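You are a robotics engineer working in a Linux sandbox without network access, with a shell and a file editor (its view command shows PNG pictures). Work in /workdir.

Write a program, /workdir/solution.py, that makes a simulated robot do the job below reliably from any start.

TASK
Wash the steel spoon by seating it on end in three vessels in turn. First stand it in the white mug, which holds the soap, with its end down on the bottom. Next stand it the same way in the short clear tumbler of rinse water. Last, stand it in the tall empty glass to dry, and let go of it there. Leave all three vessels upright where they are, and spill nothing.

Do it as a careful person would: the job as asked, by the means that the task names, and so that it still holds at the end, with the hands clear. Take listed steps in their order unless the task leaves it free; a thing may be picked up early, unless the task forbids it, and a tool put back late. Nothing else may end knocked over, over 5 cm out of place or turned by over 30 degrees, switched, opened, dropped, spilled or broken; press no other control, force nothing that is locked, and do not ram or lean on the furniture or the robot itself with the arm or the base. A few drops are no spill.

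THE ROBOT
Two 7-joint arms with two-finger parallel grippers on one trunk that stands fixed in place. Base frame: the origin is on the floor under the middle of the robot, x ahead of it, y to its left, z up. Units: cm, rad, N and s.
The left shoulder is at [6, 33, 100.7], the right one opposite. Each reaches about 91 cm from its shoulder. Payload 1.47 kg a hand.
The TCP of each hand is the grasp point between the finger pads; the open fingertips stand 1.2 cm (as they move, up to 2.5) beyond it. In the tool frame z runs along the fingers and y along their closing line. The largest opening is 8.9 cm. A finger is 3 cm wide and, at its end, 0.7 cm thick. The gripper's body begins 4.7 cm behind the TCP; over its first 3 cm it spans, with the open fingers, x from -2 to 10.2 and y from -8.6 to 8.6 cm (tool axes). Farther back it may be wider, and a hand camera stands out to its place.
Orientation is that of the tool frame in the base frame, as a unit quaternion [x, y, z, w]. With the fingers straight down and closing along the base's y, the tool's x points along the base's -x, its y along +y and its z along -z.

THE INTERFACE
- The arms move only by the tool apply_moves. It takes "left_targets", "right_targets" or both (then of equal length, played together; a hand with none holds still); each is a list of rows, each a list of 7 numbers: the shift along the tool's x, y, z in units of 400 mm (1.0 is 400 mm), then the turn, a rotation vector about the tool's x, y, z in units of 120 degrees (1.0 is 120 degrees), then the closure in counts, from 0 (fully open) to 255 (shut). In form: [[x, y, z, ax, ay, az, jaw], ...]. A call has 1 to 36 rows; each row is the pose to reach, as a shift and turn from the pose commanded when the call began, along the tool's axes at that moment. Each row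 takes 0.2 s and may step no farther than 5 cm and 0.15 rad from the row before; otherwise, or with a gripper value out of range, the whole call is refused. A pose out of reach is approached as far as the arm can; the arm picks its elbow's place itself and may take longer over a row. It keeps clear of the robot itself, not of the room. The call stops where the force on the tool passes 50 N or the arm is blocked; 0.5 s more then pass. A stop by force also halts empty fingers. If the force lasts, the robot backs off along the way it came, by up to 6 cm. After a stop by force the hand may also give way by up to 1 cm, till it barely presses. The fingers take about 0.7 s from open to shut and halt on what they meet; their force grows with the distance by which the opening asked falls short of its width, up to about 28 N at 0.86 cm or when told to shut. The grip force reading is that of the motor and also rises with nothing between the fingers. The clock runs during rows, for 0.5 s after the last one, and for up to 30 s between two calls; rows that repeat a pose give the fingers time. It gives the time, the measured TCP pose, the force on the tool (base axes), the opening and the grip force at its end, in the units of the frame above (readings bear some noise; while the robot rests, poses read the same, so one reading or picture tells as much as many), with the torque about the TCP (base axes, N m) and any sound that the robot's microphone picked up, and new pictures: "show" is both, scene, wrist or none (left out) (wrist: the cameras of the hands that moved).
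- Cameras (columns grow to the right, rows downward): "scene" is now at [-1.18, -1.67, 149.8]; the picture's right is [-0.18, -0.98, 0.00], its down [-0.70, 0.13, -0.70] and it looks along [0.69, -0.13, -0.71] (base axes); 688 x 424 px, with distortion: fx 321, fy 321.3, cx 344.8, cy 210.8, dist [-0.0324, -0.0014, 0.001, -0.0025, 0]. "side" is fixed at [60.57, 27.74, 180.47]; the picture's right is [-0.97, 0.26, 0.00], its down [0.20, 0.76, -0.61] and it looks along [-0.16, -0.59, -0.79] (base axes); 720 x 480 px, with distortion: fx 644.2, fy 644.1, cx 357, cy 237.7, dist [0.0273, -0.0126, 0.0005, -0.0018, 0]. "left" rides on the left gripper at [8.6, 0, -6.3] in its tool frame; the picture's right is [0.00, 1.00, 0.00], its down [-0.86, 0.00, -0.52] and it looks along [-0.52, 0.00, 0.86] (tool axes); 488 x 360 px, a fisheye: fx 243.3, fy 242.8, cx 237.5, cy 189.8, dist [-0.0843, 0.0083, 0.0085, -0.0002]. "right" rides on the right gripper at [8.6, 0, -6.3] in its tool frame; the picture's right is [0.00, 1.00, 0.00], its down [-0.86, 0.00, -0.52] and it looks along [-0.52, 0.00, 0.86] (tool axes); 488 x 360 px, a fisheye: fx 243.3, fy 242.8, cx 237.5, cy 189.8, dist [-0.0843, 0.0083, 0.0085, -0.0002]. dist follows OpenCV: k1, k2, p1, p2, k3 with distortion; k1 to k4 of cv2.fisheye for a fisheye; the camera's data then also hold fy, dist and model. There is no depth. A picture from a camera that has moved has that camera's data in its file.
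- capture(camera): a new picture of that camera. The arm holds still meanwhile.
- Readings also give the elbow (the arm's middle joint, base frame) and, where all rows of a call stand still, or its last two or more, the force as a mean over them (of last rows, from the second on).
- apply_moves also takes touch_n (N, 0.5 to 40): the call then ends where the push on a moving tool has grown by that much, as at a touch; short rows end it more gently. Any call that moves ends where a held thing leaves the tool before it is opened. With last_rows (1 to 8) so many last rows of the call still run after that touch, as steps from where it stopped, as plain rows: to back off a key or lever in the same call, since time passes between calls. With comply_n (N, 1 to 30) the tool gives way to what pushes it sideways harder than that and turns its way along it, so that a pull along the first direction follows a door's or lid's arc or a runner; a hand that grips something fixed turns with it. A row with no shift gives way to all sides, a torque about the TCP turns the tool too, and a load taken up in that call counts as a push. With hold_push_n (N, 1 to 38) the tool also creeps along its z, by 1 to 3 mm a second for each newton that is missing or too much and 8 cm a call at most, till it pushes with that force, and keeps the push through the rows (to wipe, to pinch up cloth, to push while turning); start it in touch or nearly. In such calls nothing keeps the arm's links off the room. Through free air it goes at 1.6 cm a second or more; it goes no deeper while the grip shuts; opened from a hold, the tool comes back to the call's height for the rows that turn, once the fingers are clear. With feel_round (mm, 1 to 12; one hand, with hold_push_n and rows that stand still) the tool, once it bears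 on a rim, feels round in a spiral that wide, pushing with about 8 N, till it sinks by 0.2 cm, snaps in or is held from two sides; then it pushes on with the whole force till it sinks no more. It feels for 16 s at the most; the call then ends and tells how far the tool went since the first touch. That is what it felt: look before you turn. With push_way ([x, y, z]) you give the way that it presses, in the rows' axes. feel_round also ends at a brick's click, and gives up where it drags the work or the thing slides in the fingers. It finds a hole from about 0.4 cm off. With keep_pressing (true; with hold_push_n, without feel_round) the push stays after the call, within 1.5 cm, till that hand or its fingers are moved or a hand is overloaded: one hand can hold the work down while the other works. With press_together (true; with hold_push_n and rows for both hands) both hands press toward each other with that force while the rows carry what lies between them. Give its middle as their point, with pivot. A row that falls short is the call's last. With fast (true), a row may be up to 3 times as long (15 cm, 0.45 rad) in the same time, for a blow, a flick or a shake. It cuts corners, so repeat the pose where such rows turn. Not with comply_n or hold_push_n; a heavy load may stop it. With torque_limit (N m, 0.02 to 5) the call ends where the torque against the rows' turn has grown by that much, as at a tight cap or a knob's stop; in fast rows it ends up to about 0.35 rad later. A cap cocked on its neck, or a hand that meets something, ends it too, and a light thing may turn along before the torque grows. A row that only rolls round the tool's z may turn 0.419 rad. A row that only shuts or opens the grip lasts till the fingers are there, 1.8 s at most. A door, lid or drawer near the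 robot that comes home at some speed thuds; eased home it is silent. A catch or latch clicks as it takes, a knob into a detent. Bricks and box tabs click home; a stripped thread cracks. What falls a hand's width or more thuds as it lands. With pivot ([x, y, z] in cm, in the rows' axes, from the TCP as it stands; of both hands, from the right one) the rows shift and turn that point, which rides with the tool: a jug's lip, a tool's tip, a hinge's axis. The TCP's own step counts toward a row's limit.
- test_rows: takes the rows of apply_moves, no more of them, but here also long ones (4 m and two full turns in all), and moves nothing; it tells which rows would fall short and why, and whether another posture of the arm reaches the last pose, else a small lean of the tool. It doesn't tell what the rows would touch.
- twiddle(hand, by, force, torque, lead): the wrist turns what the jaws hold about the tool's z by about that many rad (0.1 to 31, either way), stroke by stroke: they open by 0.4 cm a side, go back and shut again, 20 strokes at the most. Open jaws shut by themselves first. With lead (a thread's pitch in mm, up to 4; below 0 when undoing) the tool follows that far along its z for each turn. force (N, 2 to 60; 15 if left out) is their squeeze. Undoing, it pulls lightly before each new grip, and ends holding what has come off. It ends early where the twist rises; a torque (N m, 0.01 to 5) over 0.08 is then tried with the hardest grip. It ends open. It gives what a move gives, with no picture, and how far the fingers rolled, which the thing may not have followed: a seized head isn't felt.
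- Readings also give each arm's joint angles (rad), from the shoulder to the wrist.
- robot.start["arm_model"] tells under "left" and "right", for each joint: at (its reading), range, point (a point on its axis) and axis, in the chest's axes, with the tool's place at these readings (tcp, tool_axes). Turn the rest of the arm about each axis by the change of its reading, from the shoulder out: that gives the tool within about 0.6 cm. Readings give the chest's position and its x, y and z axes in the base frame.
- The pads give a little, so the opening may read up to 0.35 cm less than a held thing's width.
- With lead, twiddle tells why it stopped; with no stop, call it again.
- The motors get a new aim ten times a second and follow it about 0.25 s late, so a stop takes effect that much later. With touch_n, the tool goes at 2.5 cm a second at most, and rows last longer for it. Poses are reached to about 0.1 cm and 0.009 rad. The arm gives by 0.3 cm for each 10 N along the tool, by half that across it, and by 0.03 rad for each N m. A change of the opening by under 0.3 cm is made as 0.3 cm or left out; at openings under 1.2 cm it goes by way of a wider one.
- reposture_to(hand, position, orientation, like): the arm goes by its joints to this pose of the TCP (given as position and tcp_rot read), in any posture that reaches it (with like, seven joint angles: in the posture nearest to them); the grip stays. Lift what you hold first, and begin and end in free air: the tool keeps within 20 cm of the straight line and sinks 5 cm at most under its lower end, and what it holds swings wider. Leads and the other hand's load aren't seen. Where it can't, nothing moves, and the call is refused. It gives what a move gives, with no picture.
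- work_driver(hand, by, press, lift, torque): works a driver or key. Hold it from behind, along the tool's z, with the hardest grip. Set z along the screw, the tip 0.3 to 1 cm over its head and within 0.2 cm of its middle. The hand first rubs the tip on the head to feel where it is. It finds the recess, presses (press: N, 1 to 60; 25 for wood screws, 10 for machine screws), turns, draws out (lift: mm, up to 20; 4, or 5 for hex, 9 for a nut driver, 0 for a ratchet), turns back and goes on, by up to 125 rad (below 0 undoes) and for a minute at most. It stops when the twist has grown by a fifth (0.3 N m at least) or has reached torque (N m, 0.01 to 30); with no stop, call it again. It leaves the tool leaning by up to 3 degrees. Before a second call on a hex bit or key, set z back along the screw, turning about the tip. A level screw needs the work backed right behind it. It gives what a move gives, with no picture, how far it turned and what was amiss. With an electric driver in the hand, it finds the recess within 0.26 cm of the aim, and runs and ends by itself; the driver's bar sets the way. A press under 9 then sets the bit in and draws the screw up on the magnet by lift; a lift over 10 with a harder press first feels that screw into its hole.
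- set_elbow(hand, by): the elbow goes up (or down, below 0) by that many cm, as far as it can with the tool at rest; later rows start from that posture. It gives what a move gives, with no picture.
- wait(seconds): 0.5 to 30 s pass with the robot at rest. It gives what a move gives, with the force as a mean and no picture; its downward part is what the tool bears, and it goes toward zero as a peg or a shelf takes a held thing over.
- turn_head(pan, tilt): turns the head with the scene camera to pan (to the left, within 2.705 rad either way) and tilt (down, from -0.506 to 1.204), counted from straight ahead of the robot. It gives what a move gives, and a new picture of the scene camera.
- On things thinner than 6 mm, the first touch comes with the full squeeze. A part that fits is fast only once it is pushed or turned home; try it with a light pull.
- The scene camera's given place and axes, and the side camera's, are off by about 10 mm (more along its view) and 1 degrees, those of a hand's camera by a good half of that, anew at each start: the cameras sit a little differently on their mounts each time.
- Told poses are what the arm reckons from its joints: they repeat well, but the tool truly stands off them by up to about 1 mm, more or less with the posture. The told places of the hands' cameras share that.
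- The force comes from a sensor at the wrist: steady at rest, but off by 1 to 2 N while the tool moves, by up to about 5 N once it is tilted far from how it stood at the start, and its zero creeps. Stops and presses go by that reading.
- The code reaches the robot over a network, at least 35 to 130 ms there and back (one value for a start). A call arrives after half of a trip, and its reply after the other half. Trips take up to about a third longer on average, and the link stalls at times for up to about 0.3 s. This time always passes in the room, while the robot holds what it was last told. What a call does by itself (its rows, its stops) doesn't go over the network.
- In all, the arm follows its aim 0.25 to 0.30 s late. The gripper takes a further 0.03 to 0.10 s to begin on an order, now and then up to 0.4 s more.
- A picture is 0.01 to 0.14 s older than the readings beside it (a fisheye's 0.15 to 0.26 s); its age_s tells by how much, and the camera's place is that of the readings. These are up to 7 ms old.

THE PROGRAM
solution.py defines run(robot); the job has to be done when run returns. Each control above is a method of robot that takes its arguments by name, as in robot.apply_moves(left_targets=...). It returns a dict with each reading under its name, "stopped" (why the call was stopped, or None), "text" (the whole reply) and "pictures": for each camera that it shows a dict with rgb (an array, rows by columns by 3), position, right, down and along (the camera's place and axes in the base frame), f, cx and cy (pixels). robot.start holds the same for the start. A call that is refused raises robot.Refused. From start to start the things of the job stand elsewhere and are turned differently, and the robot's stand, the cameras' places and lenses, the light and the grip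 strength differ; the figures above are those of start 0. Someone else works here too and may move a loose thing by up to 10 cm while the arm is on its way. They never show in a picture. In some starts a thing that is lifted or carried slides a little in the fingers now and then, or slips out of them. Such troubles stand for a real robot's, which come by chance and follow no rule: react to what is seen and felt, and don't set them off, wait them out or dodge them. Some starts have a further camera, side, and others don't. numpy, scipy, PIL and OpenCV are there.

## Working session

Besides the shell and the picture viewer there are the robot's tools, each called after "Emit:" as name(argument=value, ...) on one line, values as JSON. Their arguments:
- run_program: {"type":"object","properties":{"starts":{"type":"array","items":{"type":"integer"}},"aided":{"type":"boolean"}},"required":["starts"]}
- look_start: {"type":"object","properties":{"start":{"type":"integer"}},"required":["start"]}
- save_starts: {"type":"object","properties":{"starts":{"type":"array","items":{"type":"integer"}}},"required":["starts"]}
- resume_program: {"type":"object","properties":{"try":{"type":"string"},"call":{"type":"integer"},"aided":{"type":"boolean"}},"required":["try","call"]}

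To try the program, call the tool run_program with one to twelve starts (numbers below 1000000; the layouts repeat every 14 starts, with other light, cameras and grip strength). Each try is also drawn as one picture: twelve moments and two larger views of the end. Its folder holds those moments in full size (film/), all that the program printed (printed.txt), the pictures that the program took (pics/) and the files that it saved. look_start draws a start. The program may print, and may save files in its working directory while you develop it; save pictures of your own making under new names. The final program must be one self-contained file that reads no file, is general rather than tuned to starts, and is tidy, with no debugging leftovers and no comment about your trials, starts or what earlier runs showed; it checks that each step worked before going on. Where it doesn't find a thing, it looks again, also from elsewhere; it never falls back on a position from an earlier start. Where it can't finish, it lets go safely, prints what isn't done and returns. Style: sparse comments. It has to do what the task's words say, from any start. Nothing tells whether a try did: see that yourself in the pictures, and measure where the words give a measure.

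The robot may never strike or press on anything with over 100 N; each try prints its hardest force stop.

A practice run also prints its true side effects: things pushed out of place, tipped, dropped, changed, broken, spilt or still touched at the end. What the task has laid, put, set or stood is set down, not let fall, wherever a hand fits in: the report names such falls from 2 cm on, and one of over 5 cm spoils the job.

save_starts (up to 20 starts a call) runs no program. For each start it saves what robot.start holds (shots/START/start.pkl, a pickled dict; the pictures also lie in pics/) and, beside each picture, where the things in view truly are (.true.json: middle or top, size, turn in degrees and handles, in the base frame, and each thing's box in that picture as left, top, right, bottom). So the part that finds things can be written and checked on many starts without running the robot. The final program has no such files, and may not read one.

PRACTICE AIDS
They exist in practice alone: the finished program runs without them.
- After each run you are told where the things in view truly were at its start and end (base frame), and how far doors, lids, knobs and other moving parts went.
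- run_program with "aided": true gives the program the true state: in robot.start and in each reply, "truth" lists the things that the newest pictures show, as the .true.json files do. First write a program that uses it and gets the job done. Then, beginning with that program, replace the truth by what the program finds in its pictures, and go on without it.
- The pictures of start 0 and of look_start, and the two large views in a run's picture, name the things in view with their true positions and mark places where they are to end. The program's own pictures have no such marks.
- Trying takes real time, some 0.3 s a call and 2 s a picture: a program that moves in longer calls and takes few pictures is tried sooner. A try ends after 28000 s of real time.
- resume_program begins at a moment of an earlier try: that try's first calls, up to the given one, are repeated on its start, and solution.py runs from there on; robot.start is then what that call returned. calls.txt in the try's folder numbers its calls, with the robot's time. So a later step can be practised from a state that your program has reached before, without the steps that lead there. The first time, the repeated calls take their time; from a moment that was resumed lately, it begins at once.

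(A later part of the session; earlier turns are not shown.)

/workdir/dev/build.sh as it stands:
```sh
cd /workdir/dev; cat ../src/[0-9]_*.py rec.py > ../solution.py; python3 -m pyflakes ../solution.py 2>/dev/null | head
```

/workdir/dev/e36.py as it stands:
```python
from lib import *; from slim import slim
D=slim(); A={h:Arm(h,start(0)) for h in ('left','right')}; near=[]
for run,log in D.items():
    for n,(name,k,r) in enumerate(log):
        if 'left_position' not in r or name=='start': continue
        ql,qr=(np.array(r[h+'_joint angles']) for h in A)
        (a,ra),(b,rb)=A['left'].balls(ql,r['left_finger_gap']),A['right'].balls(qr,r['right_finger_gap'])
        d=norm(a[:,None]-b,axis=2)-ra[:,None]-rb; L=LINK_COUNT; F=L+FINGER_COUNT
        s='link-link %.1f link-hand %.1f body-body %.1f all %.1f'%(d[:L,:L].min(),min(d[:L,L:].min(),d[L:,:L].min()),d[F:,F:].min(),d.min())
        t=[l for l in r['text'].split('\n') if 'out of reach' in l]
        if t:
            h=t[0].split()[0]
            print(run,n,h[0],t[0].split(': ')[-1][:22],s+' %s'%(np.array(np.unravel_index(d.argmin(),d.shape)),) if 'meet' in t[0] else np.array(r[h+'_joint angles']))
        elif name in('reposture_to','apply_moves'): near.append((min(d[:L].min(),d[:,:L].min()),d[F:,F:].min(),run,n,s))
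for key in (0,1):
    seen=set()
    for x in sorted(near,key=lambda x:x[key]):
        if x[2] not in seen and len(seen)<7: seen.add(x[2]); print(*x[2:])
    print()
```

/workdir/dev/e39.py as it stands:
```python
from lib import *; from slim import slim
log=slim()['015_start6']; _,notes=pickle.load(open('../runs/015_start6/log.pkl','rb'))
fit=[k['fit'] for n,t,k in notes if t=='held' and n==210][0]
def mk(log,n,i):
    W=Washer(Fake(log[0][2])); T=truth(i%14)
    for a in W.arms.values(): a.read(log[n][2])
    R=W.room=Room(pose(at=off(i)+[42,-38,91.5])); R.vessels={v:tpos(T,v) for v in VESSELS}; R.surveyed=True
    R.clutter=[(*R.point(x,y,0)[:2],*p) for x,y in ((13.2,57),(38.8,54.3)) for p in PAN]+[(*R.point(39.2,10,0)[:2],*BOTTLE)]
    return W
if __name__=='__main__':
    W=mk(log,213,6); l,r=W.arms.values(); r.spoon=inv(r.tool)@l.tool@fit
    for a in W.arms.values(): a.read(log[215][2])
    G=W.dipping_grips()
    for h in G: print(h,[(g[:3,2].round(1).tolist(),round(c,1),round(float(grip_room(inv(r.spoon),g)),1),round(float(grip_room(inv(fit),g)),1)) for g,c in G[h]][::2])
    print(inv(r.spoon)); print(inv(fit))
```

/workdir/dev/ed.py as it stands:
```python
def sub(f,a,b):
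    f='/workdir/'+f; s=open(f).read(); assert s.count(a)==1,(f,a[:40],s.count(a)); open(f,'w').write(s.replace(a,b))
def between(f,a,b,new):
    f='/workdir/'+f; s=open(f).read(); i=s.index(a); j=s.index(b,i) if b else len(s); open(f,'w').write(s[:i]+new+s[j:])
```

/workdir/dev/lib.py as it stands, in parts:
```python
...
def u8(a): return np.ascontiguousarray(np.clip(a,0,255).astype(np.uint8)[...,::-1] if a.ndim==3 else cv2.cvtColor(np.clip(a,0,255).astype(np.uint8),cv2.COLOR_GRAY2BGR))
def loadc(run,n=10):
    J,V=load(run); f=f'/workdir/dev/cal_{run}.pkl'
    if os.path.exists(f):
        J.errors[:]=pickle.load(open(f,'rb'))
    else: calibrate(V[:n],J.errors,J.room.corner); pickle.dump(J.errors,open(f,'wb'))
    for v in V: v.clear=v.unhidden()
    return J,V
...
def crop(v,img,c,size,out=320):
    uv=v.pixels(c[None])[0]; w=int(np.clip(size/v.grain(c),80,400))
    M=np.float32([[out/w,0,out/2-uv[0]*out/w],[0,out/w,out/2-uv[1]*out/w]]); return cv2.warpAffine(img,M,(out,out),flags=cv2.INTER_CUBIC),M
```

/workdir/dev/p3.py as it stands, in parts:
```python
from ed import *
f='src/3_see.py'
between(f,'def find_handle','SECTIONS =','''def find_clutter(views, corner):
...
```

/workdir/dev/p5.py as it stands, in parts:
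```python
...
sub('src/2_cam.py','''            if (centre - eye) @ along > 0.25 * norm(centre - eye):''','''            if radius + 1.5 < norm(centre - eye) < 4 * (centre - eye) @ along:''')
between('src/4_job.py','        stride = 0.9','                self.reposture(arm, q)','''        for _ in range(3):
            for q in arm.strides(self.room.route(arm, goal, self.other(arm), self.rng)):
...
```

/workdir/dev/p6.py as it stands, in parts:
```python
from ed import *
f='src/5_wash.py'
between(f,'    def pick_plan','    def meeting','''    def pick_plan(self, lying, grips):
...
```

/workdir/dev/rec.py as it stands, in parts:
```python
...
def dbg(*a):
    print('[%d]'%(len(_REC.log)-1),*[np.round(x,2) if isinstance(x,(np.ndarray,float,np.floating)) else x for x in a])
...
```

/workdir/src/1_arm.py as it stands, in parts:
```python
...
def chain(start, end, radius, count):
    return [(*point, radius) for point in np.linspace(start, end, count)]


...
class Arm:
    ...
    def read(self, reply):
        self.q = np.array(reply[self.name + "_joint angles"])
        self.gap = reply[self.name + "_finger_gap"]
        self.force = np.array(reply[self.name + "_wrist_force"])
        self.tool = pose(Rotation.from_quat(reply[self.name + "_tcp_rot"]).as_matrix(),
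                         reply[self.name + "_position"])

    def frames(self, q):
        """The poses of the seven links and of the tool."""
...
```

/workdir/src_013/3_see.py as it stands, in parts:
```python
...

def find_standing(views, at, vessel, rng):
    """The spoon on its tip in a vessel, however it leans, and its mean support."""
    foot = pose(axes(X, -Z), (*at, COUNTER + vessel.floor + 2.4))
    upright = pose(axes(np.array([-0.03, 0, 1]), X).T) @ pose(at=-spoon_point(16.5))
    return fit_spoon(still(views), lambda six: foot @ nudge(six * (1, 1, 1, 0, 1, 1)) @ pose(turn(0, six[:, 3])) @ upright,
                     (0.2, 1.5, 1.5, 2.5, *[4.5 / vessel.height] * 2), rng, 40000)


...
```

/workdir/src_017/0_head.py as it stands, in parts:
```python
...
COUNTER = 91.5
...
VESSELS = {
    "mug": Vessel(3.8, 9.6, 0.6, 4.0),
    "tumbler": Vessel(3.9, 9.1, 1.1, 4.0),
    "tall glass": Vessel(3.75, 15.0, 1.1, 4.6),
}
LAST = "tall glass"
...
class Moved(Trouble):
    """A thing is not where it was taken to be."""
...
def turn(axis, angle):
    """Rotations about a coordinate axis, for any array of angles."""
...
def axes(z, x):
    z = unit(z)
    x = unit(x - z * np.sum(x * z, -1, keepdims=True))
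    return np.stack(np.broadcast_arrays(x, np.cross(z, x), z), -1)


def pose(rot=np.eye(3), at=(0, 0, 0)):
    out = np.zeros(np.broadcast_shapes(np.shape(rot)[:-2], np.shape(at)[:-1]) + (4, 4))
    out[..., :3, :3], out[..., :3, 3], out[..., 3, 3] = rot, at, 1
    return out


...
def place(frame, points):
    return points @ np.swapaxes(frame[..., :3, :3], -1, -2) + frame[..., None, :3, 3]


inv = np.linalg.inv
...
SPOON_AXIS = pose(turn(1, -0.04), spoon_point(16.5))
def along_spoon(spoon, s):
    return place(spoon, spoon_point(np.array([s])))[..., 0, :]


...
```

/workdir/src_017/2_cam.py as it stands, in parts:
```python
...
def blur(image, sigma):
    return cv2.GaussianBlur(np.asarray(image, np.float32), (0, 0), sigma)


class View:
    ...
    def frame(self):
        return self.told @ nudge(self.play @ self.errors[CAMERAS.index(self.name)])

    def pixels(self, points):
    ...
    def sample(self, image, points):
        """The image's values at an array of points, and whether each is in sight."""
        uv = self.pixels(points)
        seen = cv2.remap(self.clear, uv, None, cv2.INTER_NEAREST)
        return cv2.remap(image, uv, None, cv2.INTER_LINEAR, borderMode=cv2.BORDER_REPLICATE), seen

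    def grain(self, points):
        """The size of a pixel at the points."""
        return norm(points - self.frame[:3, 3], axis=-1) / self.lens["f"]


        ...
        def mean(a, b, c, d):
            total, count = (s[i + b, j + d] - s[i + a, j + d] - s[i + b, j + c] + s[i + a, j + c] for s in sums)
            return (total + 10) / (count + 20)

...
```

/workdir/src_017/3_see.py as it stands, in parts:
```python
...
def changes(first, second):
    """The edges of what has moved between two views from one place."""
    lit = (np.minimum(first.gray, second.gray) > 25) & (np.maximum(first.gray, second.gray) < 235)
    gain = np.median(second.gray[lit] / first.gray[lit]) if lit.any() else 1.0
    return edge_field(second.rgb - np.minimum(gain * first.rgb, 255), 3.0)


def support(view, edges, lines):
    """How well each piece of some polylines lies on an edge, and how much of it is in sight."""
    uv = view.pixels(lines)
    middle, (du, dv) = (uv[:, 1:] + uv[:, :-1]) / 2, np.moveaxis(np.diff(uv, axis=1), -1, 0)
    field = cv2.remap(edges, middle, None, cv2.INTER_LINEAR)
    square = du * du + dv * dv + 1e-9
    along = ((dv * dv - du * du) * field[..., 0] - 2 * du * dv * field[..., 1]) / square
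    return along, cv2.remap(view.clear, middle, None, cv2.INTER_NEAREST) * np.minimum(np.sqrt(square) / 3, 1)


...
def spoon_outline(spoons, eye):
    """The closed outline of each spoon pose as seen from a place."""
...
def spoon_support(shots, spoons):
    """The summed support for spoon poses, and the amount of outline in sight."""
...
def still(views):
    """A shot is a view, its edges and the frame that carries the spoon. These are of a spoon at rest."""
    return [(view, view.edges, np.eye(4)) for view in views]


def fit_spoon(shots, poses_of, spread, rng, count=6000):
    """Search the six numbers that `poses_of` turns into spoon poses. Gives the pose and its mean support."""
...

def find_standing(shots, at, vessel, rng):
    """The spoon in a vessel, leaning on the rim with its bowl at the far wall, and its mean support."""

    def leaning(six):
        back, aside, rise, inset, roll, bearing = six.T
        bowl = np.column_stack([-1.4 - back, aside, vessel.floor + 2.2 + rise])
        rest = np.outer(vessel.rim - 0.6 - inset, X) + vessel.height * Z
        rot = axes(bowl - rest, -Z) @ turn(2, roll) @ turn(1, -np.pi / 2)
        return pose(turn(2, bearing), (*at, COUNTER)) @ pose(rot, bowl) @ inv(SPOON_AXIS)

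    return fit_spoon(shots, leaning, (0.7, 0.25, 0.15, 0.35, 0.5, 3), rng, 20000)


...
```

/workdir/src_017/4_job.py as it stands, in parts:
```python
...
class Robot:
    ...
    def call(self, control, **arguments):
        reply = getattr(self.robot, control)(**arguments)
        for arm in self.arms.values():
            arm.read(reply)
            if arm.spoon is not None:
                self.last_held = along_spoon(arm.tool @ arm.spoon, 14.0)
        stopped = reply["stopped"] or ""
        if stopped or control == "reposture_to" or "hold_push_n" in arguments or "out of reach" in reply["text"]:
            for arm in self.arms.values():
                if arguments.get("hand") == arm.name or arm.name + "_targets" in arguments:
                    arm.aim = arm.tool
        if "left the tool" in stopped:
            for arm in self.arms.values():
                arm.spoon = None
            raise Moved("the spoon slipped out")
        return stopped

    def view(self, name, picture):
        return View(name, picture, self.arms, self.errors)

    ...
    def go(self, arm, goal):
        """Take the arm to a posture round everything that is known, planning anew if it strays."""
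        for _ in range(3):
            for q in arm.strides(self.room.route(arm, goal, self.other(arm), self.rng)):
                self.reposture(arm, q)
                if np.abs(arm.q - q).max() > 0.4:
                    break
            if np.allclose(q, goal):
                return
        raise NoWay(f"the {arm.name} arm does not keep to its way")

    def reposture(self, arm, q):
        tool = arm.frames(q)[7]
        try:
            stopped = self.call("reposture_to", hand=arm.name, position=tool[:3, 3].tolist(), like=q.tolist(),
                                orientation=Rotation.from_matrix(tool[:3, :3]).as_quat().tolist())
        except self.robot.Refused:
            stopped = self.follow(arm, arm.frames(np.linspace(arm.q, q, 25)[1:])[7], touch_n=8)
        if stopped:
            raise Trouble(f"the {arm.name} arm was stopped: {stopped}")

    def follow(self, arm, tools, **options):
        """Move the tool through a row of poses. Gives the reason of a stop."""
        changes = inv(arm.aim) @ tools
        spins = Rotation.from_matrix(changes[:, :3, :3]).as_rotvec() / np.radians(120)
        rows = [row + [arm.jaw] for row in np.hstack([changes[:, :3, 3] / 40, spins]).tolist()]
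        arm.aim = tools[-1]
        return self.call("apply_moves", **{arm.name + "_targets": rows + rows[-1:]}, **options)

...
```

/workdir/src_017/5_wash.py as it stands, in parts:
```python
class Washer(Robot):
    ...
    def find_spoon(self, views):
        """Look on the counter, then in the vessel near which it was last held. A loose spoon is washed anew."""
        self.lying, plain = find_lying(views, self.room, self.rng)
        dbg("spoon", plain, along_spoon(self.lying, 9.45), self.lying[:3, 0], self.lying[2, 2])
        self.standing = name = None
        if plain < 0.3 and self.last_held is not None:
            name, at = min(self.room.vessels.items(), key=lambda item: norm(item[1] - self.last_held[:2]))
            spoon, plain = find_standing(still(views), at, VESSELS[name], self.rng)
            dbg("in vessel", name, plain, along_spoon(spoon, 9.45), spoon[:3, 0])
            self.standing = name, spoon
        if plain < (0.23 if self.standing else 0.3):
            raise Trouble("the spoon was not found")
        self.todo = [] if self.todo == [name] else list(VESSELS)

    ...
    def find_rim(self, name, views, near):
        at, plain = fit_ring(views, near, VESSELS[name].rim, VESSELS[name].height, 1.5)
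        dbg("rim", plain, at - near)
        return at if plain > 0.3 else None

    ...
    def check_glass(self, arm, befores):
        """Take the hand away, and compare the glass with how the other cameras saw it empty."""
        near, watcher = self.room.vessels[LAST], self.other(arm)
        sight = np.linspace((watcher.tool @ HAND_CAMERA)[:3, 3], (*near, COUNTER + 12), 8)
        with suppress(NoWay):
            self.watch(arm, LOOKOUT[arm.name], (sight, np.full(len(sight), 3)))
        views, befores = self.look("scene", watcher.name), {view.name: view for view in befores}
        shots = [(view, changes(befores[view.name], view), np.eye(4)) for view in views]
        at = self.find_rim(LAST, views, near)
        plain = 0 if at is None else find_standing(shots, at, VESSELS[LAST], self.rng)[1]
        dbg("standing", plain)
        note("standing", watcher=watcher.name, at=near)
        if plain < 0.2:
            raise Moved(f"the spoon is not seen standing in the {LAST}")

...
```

View /workdir/dev/m0.png

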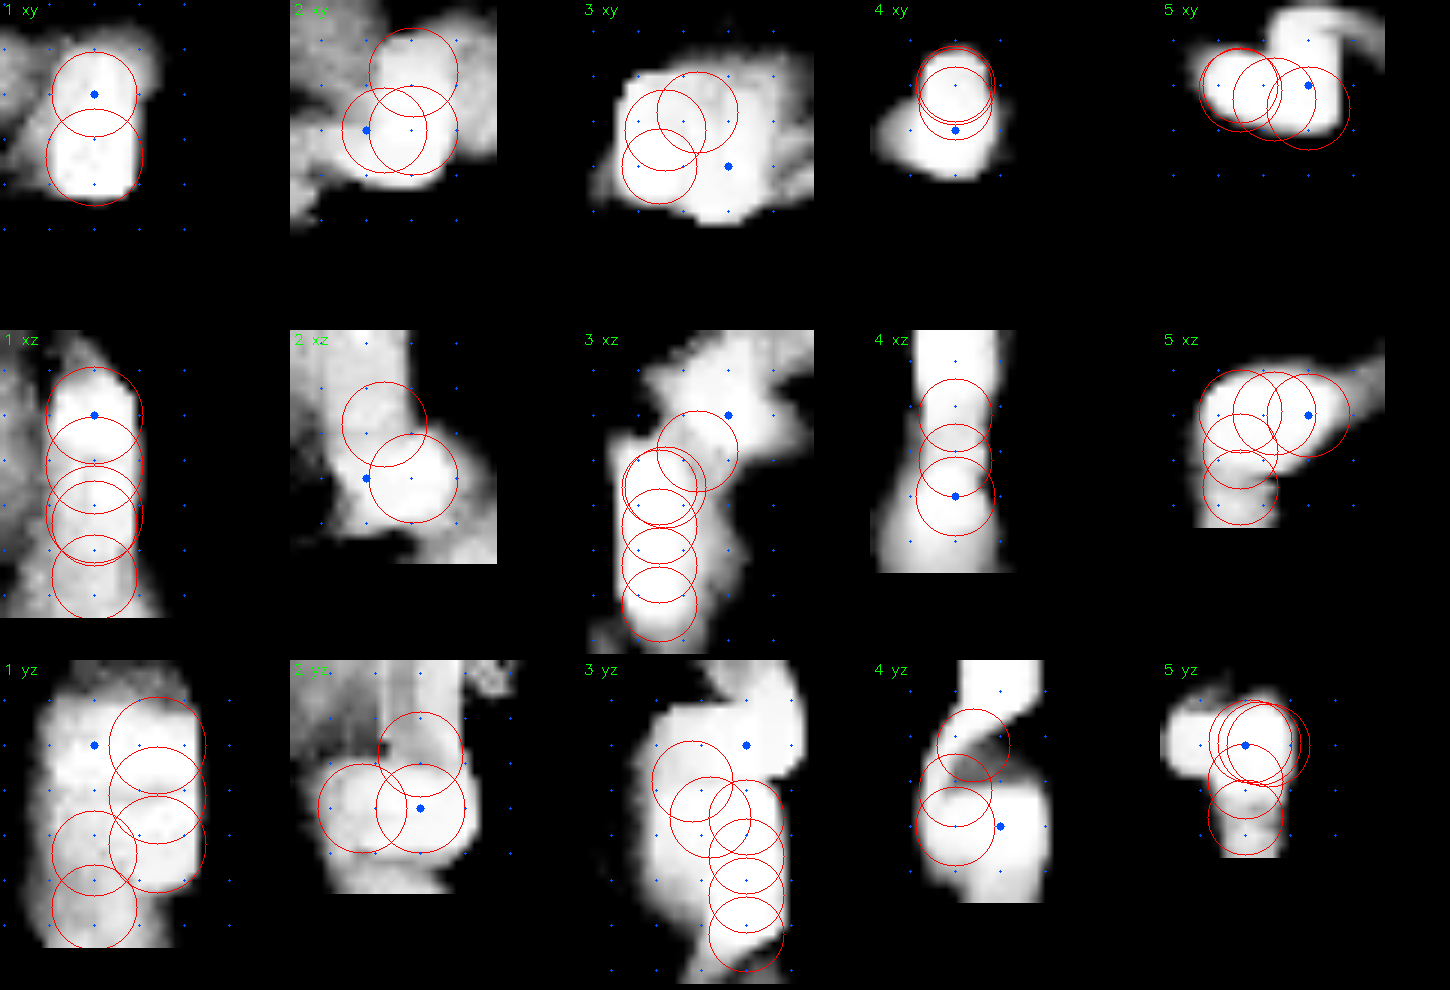

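```bash
cd /workdir/dev; cat > p48.py <<'E'
from ed import *
between('src/1_arm.py','    2: [(2, 0, -6','}.items()}','''    2: [(1, 0, -6, 4.8)] + chain((4, 1.5, 0), (5.2, -6.5, 0), 5.2, 2),
    3: chain((-3.5, -6.5, 3), (-7.5, -6.5, 7), 4.8, 2) + chain((-7.7, 0, 7), (-7.7, 0, 21), 4.5, 4),
    4: chain((0, -3, -9), (0, -5, -4), 4.2, 2) + [(0, -5, 0, 4.5)],
    5: chain((0, 1, 0), (-7.6, 0, -0.5), 4.7, 3) + chain((-7.6, 0, 4), (-7.6, 0, 8), 4.3, 2),
''')
E
python3 p48.py; python3 e36.py | cut -c1-170 | awk '{k=$1 $3 $4; if(c[k]++<2) print}'
```

```text
015_start13 377 r the arm is stretched;  [ 0.58  0.74  0.28  0.3  -1.2   2.2  -1.82]
015_start13 378 r the arm is stretched;  [ 0.61  0.78 -0.05  0.33 -0.87  2.21 -1.66]
015_start3 250 r the arm would meet the link-link -1.0 link-hand 4.1 body-body 19.0 all -1.0 [ 5 22]
015_start3 291 l the arm would meet the link-link 9.3 link-hand -0.7 body-body 6.6 all -0.7 [22 50]
015_start3 292 l the arm would meet the link-link 9.2 link-hand -0.7 body-body 6.7 all -0.7 [22 50]
015_start5 96 r the arm is stretched;  [ 1.23  0.73 -0.94  0.47 -0.32  1.99 -1.4 ]
015_start5 97 r the arm would meet the link-link 2.2 link-hand 15.0 body-body 11.5 all 2.2 [17  9]
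015_start8 152 l the arm would meet the link-link 0.0 link-hand 11.0 body-body 14.9 all 0.0 [22  2]
014_start5 500 link-link 3.7 link-hand -0.0 body-body 9.5 all -0.0
006_start3 42 link-link 2.8 link-hand 0.0 body-body 13.0 all 0.0
015_start3 252 link-link 0.1 link-hand 8.8 body-body 17.1 all 0.1
015_start5 292 link-link 0.4 link-hand 4.5 body-body 12.6 all 0.4
015_start8 151 link-link 0.5 link-hand 11.5 body-body 15.0 all 0.5
015_start11 183 link-link 1.3 link-hand 11.7 body-body 20.1 all 1.3
013_start9 222 link-link 11.8 link-hand 1.4 body-body 7.2 all 1.4

015_start3 212 link-link 10.9 link-hand 6.7 body-body 0.1 all -0.2
015_start11 480 link-link 12.2 link-hand 5.7 body-body 0.6 all 0.6
007_start4 79 link-link 14.2 link-hand 5.8 body-body 1.0 all 1.0
014_start3 224 link-link 3.5 link-hand 6.3 body-body 1.4 all 1.4
006_start9 230 link-link 14.2 link-hand 6.9 body-body 1.5 all 1.5
013_start3 139 link-link 15.4 link-hand 6.9 body-body 1.6 all 0.3
017_start37 88 link-link 14.8 link-hand 6.9 body-body 1.6 all 1.5
```

```bash
cd /workdir/dev; cat > e49.py <<'E'
from lib import *
rng=np.random.default_rng(0); ims=[]
for i in range(28,40):
    J,V=loadc(f'017_start{i}')
    n,_,k=[x for x in J.notes if x[1]=='standing'][-1]; nh=[x[0] for x in J.notes if x[1]=='held' and x[0]<n][-1]
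    bef={v.name:v for v in V if v.n<=nh}; views=[v for v in V if n-2<v.n<=n]
    shots=[(v,changes(bef[v.name],v),np.eye(4)) for v in views]
    t,sc=find_standing(shots,k['at'],VESSELS[LAST],rng)
    per=[round(float(a[0]/(b[0]+1)),2) for a,b in (spoon_support([s],t[None]) for s in shots)]
    false=[find_standing(shots,k['at']+d,VESSELS[LAST],rng)[1] for d in ((9,6),(-9,-6),(-6,9),(6,-9))]
    print(i,round(sc,2),per,np.round(false,2),along_spoon(t,9.45),flush=True)
    if i in (30,31,35,38):
        row=[]
        for v,e,_ in shots:
            c=along_spoon(t,9.); a,M=crop(v,u8(v.rgb),c,30,240); b,_=crop(v,u8(128+3*(v.rgb-bef[v.name].rgb)),c,30,240)
            uv=v.pixels(spoon_outline(t[None],v.frame[:3,3])[0])@M[:,:2].T+M[:,2]; a2=a.copy(); cv2.polylines(a2,[np.int32(uv)],True,(0,0,255)); row+=[a,a2,b]
        ims.append(np.hstack(row))
cv2.imwrite('m0.png',np.vstack(ims))
E
timeout 570 python3 e49.py
```

```text
28 0.42 [0.49, 0.49] [0.21 0.22 0.07 0.14] [ 65.54 -28.44 101.68]
29 0.4 [0.24, 0.58] [0.06 0.06 0.05 0.  ] [ 62.67 -37.67 101.78]
30 0.21 [0.17, 0.3] [0.06 0.05 0.1  0.11] [ 76.42 -12.94 101.53]
31 0.2 [0.0, 0.26] [0.03 0.05 0.23 0.22] [ 82.06   2.32 101.56]
32 0.4 [0.48, 0.48] [0.14 0.02 0.07 0.01] [ 65.8 -34.5 101.8]
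33 0.29 [0.26, 0.4] [0.02 0.06 0.04 0.16] [ 70.49 -13.2  101.66]
34 0.41 [0.29, 0.53] [0.1  0.05 0.09 0.16] [ 66.54 -30.93 101.84]
35 0.2 [0.15, 0.29] [0.1  0.25 0.04 0.24] [ 76.82 -14.42 101.73]
36 0.46 [0.64, 0.44] [0.06 0.08 0.08 0.14] [ 72.86 -22.65 101.78]
37 0.3 [0.35, 0.37] [0.04 0.02 0.21 0.12] [ 64.41 -33.59 101.68]
38 0.22 [0.15, 0.31] [0.04 0.08 0.05 0.12] [ 73.46 -16.45 101.58]
39 0.28 [0.3, 0.36] [0.29 0.1  0.09 0.13] [ 73.8  -19.25 101.83]
```

View /workdir/dev/m0.png

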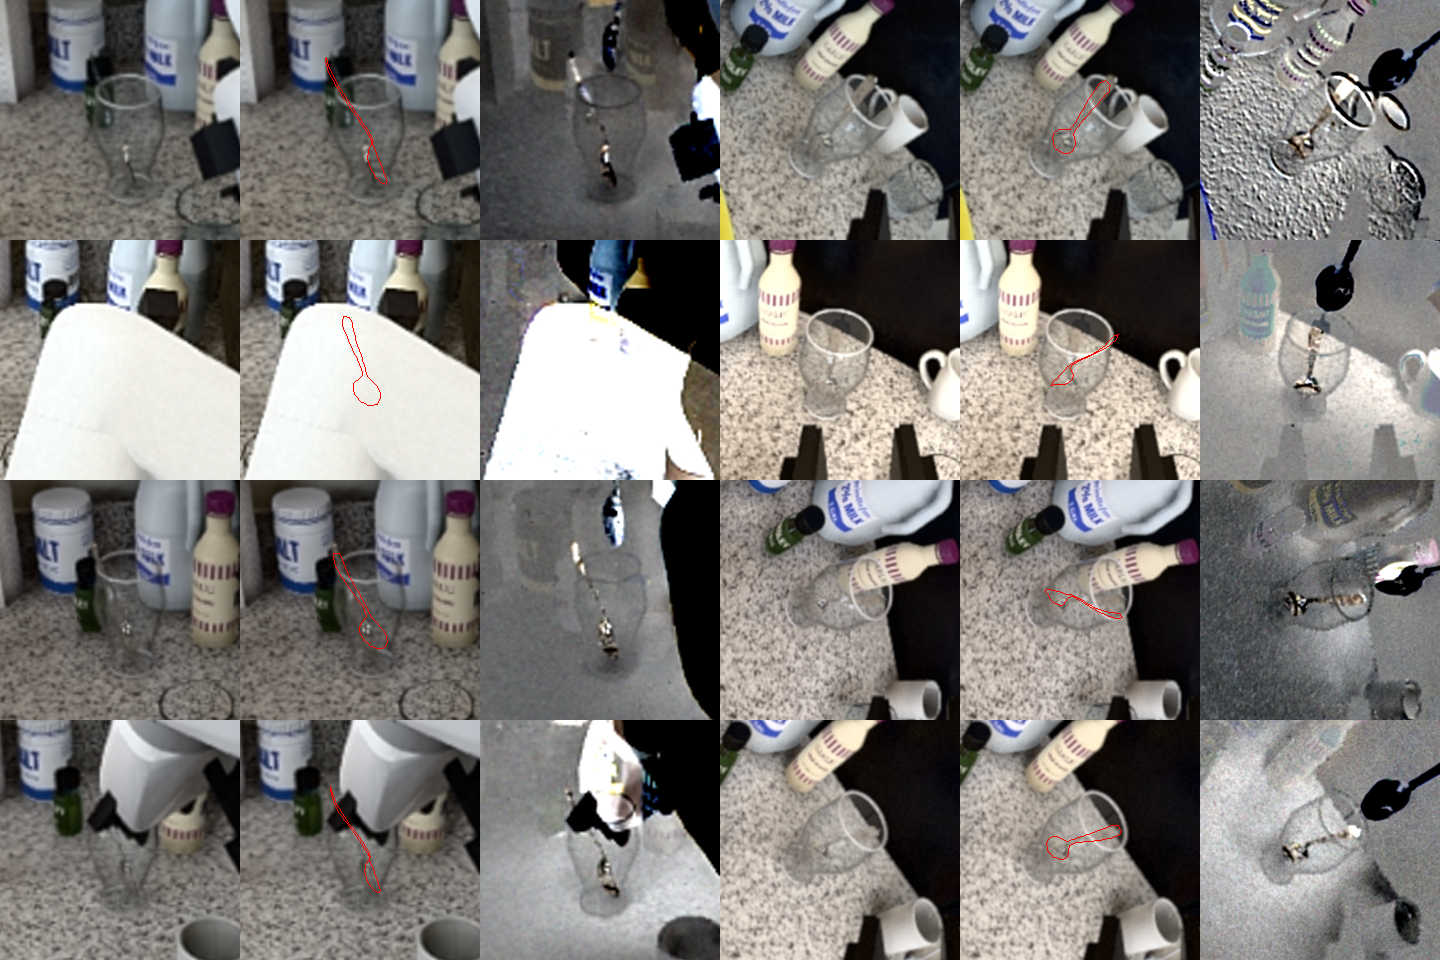

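```bash
cd /workdir/dev; cat > e50.py <<'E'
from lib import *
rng=np.random.default_rng(0)
def fs(shots, at, vessel, rng, b0, spread, ins=0.6):
    last=[]
    def leaning(six):
        last[:]=[six]
        back, aside, rise, inset, roll, bearing = six.T
        bowl = np.column_stack([b0 - back, aside, vessel.floor + 2.2 + rise])
        rest = np.outer(vessel.rim - ins - inset, X) + vessel.height * Z
        rot = axes(bowl - rest, -Z) @ turn(2, roll) @ turn(1, -np.pi / 2)
        return pose(turn(2, bearing), (*at, COUNTER)) @ pose(rot, bowl) @ inv(SPOON_AXIS)
    t,sc=fit_spoon(shots, leaning, spread, rng, 20000)
    return round(sc,2),(last[0][0]*[-1,1,1,1,1,1]+[b0,0,0,ins,0,0])[:5].round(1)
for i in range(28,40):
    J,V=loadc(f'017_start{i}')
    n,_,k=[x for x in J.notes if x[1]=='standing'][-1]; nh=[x[0] for x in J.notes if x[1]=='held' and x[0]<n][-1]
    bef={v.name:v for v in V if v.n<=nh}; views=[v for v in V if n-2<v.n<=n]
    shots=[(v,changes(bef[v.name],v),np.eye(4)) for v in views]
    print(i,*fs(shots,k['at'],VESSELS[LAST],rng,-1.4,(0.7, 0.25, 0.15, 0.35, 0.5, 3)),'|',*fs(shots,k['at'],VESSELS[LAST],rng,-.8,(0.9, 0.3, 0.2, 0.35, 0.5, 3)),'|',*fs(shots,k['at'],VESSELS[LAST],rng,0,(0.7, 0.25, 0.15, 0.35, 0.5, 3)),flush=True)
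E
timeout 570 python3 e50.py; cat e41.py
```

```text
28 0.42 [ 0.  -0.1  0.1  0.6 -1.5] | 0.42 [ 0.1 -0.1  0.1  0.6 -1.5] | 0.42 [ 0.1 -0.1  0.1  0.6 -1.5]
29 0.39 [ 0.4 -0.1 -0.  -0.2 -0.3] | 0.38 [ 0.7  0.3  0.   0.5 -0.8] | 0.4 [ 0.4 -0.   0.  -0.1 -0.4]
30 0.21 [-1.  -0.2 -0.4  0.5 -0.4] | 0.21 [-1.1 -0.3 -0.6  0.5 -0.3] | 0.2 [ 0.1  0.2  0.   0.6 -0.4]
31 0.2 [-1.5  0.1  0.  -0.1 -0.1] | 0.17 [-0.9  0.5 -0.1  0.5  0. ] | 0.15 [-0.2  0.2 -0.   0.5  0.3]
32 0.4 [ 0.3  0.1  0.   0.6 -0.3] | 0.4 [ 0.3  0.1  0.   0.6 -0.3] | 0.4 [ 0.2  0.1 -0.   0.7 -0.3]
33 0.29 [-1.1  0.2  0.   0.6  0.2] | 0.29 [-0.8  0.1  0.1  0.6  0.2] | 0.29 [-0.7  0.1  0.1  0.5  0.1]
34 0.42 [ 0.5 -0.   0.   0.  -0.2] | 0.42 [ 0.4  0.   0.2  0.2 -0.3] | 0.42 [ 0.5  0.   0.1  0.1 -0.2]
35 0.2 [-0.9 -0.   0.2 -0.2 -0.2] | 0.21 [-0.8 -0.   0.3 -0.2 -0.2] | 0.17 [ 0.3  0.  -0.   0.6  0.2]
36 0.46 [ 0.6  0.3  0.   0.1 -0.4] | 0.47 [ 0.6  0.4  0.   0.1 -0.4] | 0.47 [ 0.5  0.4  0.   0.1 -0.4]
37 0.3 [-0.6  0.   0.   0.1  0.3] | 0.3 [-0.5  0.   0.   0.1  0.3] | 0.3 [-0.5  0.1  0.   0.1  0.3]
38 0.23 [-1.2  0.1 -0.1  0.5  0.2] | 0.23 [-1.2  0.1 -0.1  0.5  0.2] | 0.19 [-0.1  0.1  0.   0.5  0.1]
39 0.28 [0.6 0.  0.  0.3 0.3] | 0.28 [0.6 0.  0.1 0.3 0.3] | 0.28 [0.6 0.  0.  0.4 0.3]
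from e34 import *
rng=np.random.default_rng(0)
for run in sys.argv[1:]:
    for n,sv,views,corner,ves,T in surveys(run,5):
        tr=np.array(T['spoon']['centre'])
        if not sv or tr[2]<95: continue
        ves=find_vessels(views,corner)
        f={k:find_standing(still(views),at,VESSELS[k],rng) for k,at in ves.items()}; k=min(ves,key=lambda k:norm(ves[k]-tr[:2])); sp=f[k][0]
        print(run,n,k[:4],np.array([x[1] for x in f.values()]),'err %.1f yaw %.0f face %.1f'%(norm(along_spoon(sp,9.45)-tr),(np.degrees(np.arctan2(sp[1,0],sp[0,0]))-T['spoon']['yaw']+180)%360-180,sp[2,2]),flush=True)
```

```bash
cd /workdir/dev; sed -i 's/ins=0.6):/ins=0.6,face=0):/; s/turn(2, roll)/turn(2, roll+face)/' e50.py; python3 - <<'E'
s=open('e50.py').read(); i=s.index('    print(i,*fs')
open('e50.py','w').write(s[:i]+"    print(i,*fs(shots,k['at'],VESSELS[LAST],rng,-.8,(0.9, 0.25, 0.15, 0.35, 0.5, 3),face=np.pi),flush=True)\n")
E
timeout 570 python3 e50.py
```

```text
28 0.43 [-0.5 -0.   0.   0.8  0.9]
29 0.33 [ 0.1 -0.5  0.   0.6 -1.1]
30 0.2 [-1.7 -0.3 -0.   0.8 -0.3]
31 0.19 [-0.6 -0.1 -0.   0.4 -0.1]
32 0.34 [-1.1  0.  -0.   0.6 -0.4]
33 0.16 [-1.4 -0.1 -0.   0.4  0.3]
34 0.37 [-0.3  0.   0.1  0.3 -0.3]
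35 0.16 [-0.2 -0.1 -0.   0.6  0.6]
36 0.38 [-2.5  0.  -0.   0.5 -0.4]
37 0.21 [-1.5 -0.   0.   0.6 -0.7]
38 0.17 [-2.4  0.   0.   1.1  0.4]
39 0.18 [-2.5  0.1  0.   0.6  0.3]
```

```bash
cd /workdir/dev; cat > e51.py <<'E'
from lib import *
def likeness(first, second, centre, radius):
    """How alike two views from one place are round a point, or None where the robot hides it."""
    if not all(view.sample(view.gray, place(pose(view.frame[:3,:3],centre), radius*turn(2,np.arange(8)*np.pi/4)@X)[None])[1].all() for view in (first, second)): return np.nan
    uv=tuple(map(float,second.pixels(centre[None])[0])); size=int(2*radius/second.grain(centre))
    a,b=(cv2.getRectSubPix(blur(v.gray,0.7),(n,n),uv) for v,n in ((first,size),(second,size+4)))
    return cv2.matchTemplate(b,a,cv2.TM_CCOEFF_NORMED).max()
for i in range(28,40):
    J,V=loadc(f'017_start{i}')
    n,_,k=[x for x in J.notes if x[1]=='standing'][-1]; nh=[x[0] for x in J.notes if x[1]=='held' and x[0]<n][-1]
    bef={v.name:v for v in V if v.n<=nh}; views=[v for v in V if n-2<v.n<=n]
    print(i,*[np.array([likeness(bef[v.name],v,np.array([*(k['at']+d),COUNTER+3.3]),1.7) for d in ((0,0),(9,6),(-9,-6),(-6,9),(6,-9))]) for v in views],flush=True)
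E
timeout 570 python3 e51.py
```

```text
28 [0.3  0.97 1.   0.95 0.99] [0.1  0.72 1.   0.95 0.98]
29 [0.41 0.97 0.99 0.92 0.98] [0.03 0.98 1.   0.99 0.76]
30 [0.37 0.99 0.99 0.99  nan] [0.45 0.99 0.95 0.96 0.89]
31 [nan nan nan nan nan] [0.53 0.99 0.98  nan 0.61]
32 [0.06 1.   0.99 0.92  nan] [0.45 0.99 1.   0.98 0.97]
33 [0.48 1.   0.99 0.99 0.98] [0.58 0.99 0.98 0.99 0.94]
34 [ nan 0.99  nan 0.98  nan] [0.32 0.99 0.99 0.99 0.98]
35 [0.36 1.    nan 1.    nan] [0.57 1.   0.97 0.99 1.  ]
36 [-0.12  0.98  0.94  0.99   nan] [0.38 0.98 0.96 0.98 0.91]
37 [nan nan nan 0.9 nan] [0.57 0.99 0.99  nan 1.  ]
38 [0.26 0.95 0.73 0.97 0.97] [0.22 0.98 0.93 0.98 0.86]
39 [0.22 1.   0.97 0.87 0.97] [0.59 1.   0.85 0.72 0.97]
```

```bash
cd /workdir/dev; cat > p49.py <<'E'
from ed import *
sub('src/3_see.py','def support(view, edges, lines):','''def likeness(first, second, centre, radius):
    """How alike two views from one place are round a point: 1 if they agree or the robot hides it."""
    uv, size = tuple(second.pixels(centre[None])[0].tolist()), int(2 * radius / second.grain(centre))
    if min(cv2.getRectSubPix(view.clear, (size, size), uv).mean() for view in (first, second)) < 0.95:
        return 1.0
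    patch = cv2.getRectSubPix(blur(first.gray, 0.7), (size, size), uv)
    around = cv2.getRectSubPix(blur(second.gray, 0.7), (size + 4, size + 4), uv)
    return cv2.matchTemplate(around, patch, cv2.TM_CCOEFF_NORMED).max()


def support(view, edges, lines):''')
sub('src/3_see.py','''def find_standing(shots, at, vessel, rng):
    """The spoon in a vessel, leaning on the rim with its bowl at the far wall, and its mean support."""''','''def find_standing(views, at, vessel, rng):
    """The spoon in a vessel, leaning on the rim, and its mean support."""''')
sub('src/3_see.py','[-1.4 - back,','[-1.0 - back,')
sub('src/3_see.py','fit_spoon(shots, leaning, (0.7,','fit_spoon(still(views), leaning, (0.8,')
sub('src/5_wash.py','find_standing(still(views), at','find_standing(views, at')
between('src/5_wash.py','        shots = [(view, changes(befores','            raise Moved(f"the spoon is not seen','''        bowl = np.array([*near, COUNTER + VESSELS[LAST].floor + 2.2])
        empty = min(likeness(befores[view.name], view, bowl, 1.7) for view in views) > 0.75
        dbg("standing", np.array([likeness(befores[view.name], view, bowl, 1.7) for view in views]))
        if empty or self.find_rim(LAST, views, near) is None:
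''')
sub('src/4_job.py','''        changes = inv(arm.aim) @ tools
        spins = Rotation.from_matrix(changes[:, :3, :3]).as_rotvec() / np.radians(120)
        rows = [row + [arm.jaw] for row in np.hstack([changes[:, :3, 3] / 40, spins]).tolist()]''','''        moves = inv(arm.aim) @ tools
        spins = Rotation.from_matrix(moves[:, :3, :3]).as_rotvec() / np.radians(120)
        rows = [row + [arm.jaw] for row in np.hstack([moves[:, :3, 3] / 40, spins]).tolist()]''')
E
python3 p49.py; sh build.sh; cat e43.py; (timeout 560 python3 e43.py > e43.out 2>&1 &) ; timeout 560 python3 e41.py 015_start2 015_start5 015_start7 2>&1 | tail -20; sleep 5; cat e43.out
```

```text
# planning success over layouts, with the spoon rolled in the picking hand as well
from e39 import *; import sys
for i in map(int,sys.argv[1:]):
    st=start(i); W=mk([(0,0,st)],0,i); t=time.time()
    W.lying=tspoon(truth(i)); G=W.dipping_grips(); cost,arm,tool,q=W.pick_plan(W.lying,G)
    g=inv(W.lying)@tool; out=[]
    arm.q=arm.shifted(q[None],0*Z)[0][0]; held=inv(tool)@W.lying; sec=spoon_section(place(g,Z[None])[0,0])
    for roll in (0,1,3):
        arm.spoon=held@sec@pose(turn(0,roll*np.pi/2))@inv(sec)
        for e in (1,4):
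            p=W.meeting(arm,G[W.other(arm).name],e)
            if p: break
        out.append(e if p else 'X')
    print(i,'pick %.1f'%cost,arm.name,'lean %.0f s %.1f'%(np.degrees(np.arcsin(g[0,2])),place(g,1.3*Z[None])[0,0]),{h:len(v) for h,v in G.items()},out,'%.0fs'%(time.time()-t),flush=True)
Traceback (most recent call last):
  File "/workdir/dev/e41.py", line 8, in <module>
    f={k:find_standing(still(views),at,VESSELS[k],rng) for k,at in ves.items()}; k=min(ves,key=lambda k:norm(ves[k]-tr[:2])); sp=f[k][0]
         ~~~~~~~~~~~~~^^^^^^^^^^^^^^^^^^^^^^^^^^^^^^^^
  File "<string>", line 906, in find_standing
  File "<string>", line 841, in still
AttributeError: 'tuple' object has no attribute 'edges'
```

```bash
cd /workdir/dev; sed -i 's/find_standing(still(views)/find_standing(views/' e41.py; (timeout 560 python3 e43.py 0 1 2 3 4 5 6 7 8 9 10 11 12 13 > e43.out 2>&1 &) ; timeout 500 python3 e41.py 015_start2 015_start5 015_start7 2>&1 | tail -20; while pgrep -f e43.py >/dev/null; do sleep 3; done; cat e43.out
```

```text
015_start2 207 tumb [0.13 0.39 0.15] err 0.4 yaw 6 face 0.5
015_start2 279 tumb [0.14 0.39 0.15] err 0.4 yaw 4 face 0.6
015_start2 538 tall [0.12 0.11 0.27] err 0.4 yaw -3 face 0.3
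015_start5 136 tumb [0.2  0.1  0.14] err 20.3 yaw 19 face 0.5
015_start5 305 mug [0.41 0.11 0.27] err 0.5 yaw 2 face 0.6
015_start5 541 tall [0.13 0.1  0.29] err 0.3 yaw 1 face 0.2
015_start7 174 mug [0.37 0.09 0.16] err 0.7 yaw 2 face 0.6
015_start7 340 tall [0.13 0.1  0.25] err 0.4 yaw -4 face 0.2
015_start7 386 tall [0.11 0.09 0.25] err 0.3 yaw 1 face 0.2
015_start7 430 tall [0.12 0.08 0.24] err 0.4 yaw -7 face 0.2
0 pick 5.7 right lean 11 s 11.1 {'left': 4, 'right': 16} [1, 4, 'X'] 7s
1 pick 4.8 left lean -11 s 9.9 {'left': 0, 'right': 16} [1, 1, 1] 5s
2 pick 5.1 left lean -22 s 8.6 {'left': 0, 'right': 16} [1, 1, 1] 4s
3 pick 6.7 left lean -32 s 9.9 {'left': 12, 'right': 4} [1, 1, 1] 5s
4 pick 7.7 right lean 0 s 8.5 {'left': 0, 'right': 16} ['X', 'X', 'X'] 9s
5 pick 4.1 right lean 0 s 9.5 {'left': 8, 'right': 16} [1, 4, 4] 9s
6 pick 4.8 left lean -11 s 9.9 {'left': 0, 'right': 16} [1, 1, 1] 6s
7 pick 4.3 left lean -11 s 8.9 {'left': 4, 'right': 12} [1, 4, 4] 8s
8 pick 5.6 left lean -22 s 9.6 {'left': 4, 'right': 16} [1, 1, 1] 5s
9 pick 6.4 left lean 32 s 8.1 {'left': 0, 'right': 16} [1, 1, 1] 5s
10 pick 4.4 left lean 22 s 11.4 {'left': 8, 'right': 16} [1, 1, 1] 5s
11 pick 7.5 left lean -32 s 9.9 {'left': 8, 'right': 16} [1, 4, 4] 7s
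12 pick 4.0 right lean 0 s 9.5 {'left': 12, 'right': 16} [1, 4, 4] 8s
13 pick 4.5 left lean -11 s 9.9 {'left': 16, 'right': 16} [1, 1, 1] 5s
```

```bash
cd /workdir/dev; cat > p50.py <<'E'
from ed import *
sub('src/4_job.py','''        stopped = reply["stopped"] or ""
''','''        stopped = reply["stopped"] or "".join(line for line in reply["text"].splitlines() if "leant on" in line)
''')
sub('src/4_job.py','''                self.reposture(arm, q)
                if np.abs''','''                before = arm.q
                stopped = self.reposture(arm, q)
                if stopped:
                    self.reposture(arm, before)
                    raise Moved(f"something is in the way of the {arm.name} arm ({stopped})")
                if np.abs''')
between('src/4_job.py','            stopped = self.call("reposture_to"','    def follow(','''            return self.call("reposture_to", hand=arm.name, position=tool[:3, 3].tolist(), like=q.tolist(),
                             orientation=Rotation.from_matrix(tool[:3, :3]).as_quat().tolist())
        except self.robot.Refused:
            return self.follow(arm, arm.frames(np.linspace(arm.q, q, 25)[1:])[7], touch_n=8)

''')
E
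python3 p50.py; sh build.sh; timeout 300 python3 dry.py 5 | cut -c1-150
```

```text
===== 5
corner err [-1.75  0.75] 0.0
picker 4.29 left [-0.19  0.   -0.98  9.17  0.    2.74]
touched -0.05
gap 0.3
meeting 4.7 [ 6.05 27.01 26.85 22.18 33.41 19.31]
taken 0.3 0.3 [0. 0. 0.] [-0.  0.  0.]
dip mug 0.43 right [ 2.05  0.28 -2.03  1.7  -0.27  1.08 -2.21]
bottom 0.0 touch [0. 0. 0.]
dip tumbler 0.07 right [ 2.16  0.33 -1.87  1.64 -0.3   1.26 -1.97]
bottom 0.0 touch [0. 0. 0.]
dip tall glass 2.13 right [ 0.77  0.44 -0.59  0.94 -0.1   1.21 -2.56]
bottom -0.0 touch [0. 0. 0.]
104 21.104386806488037
```

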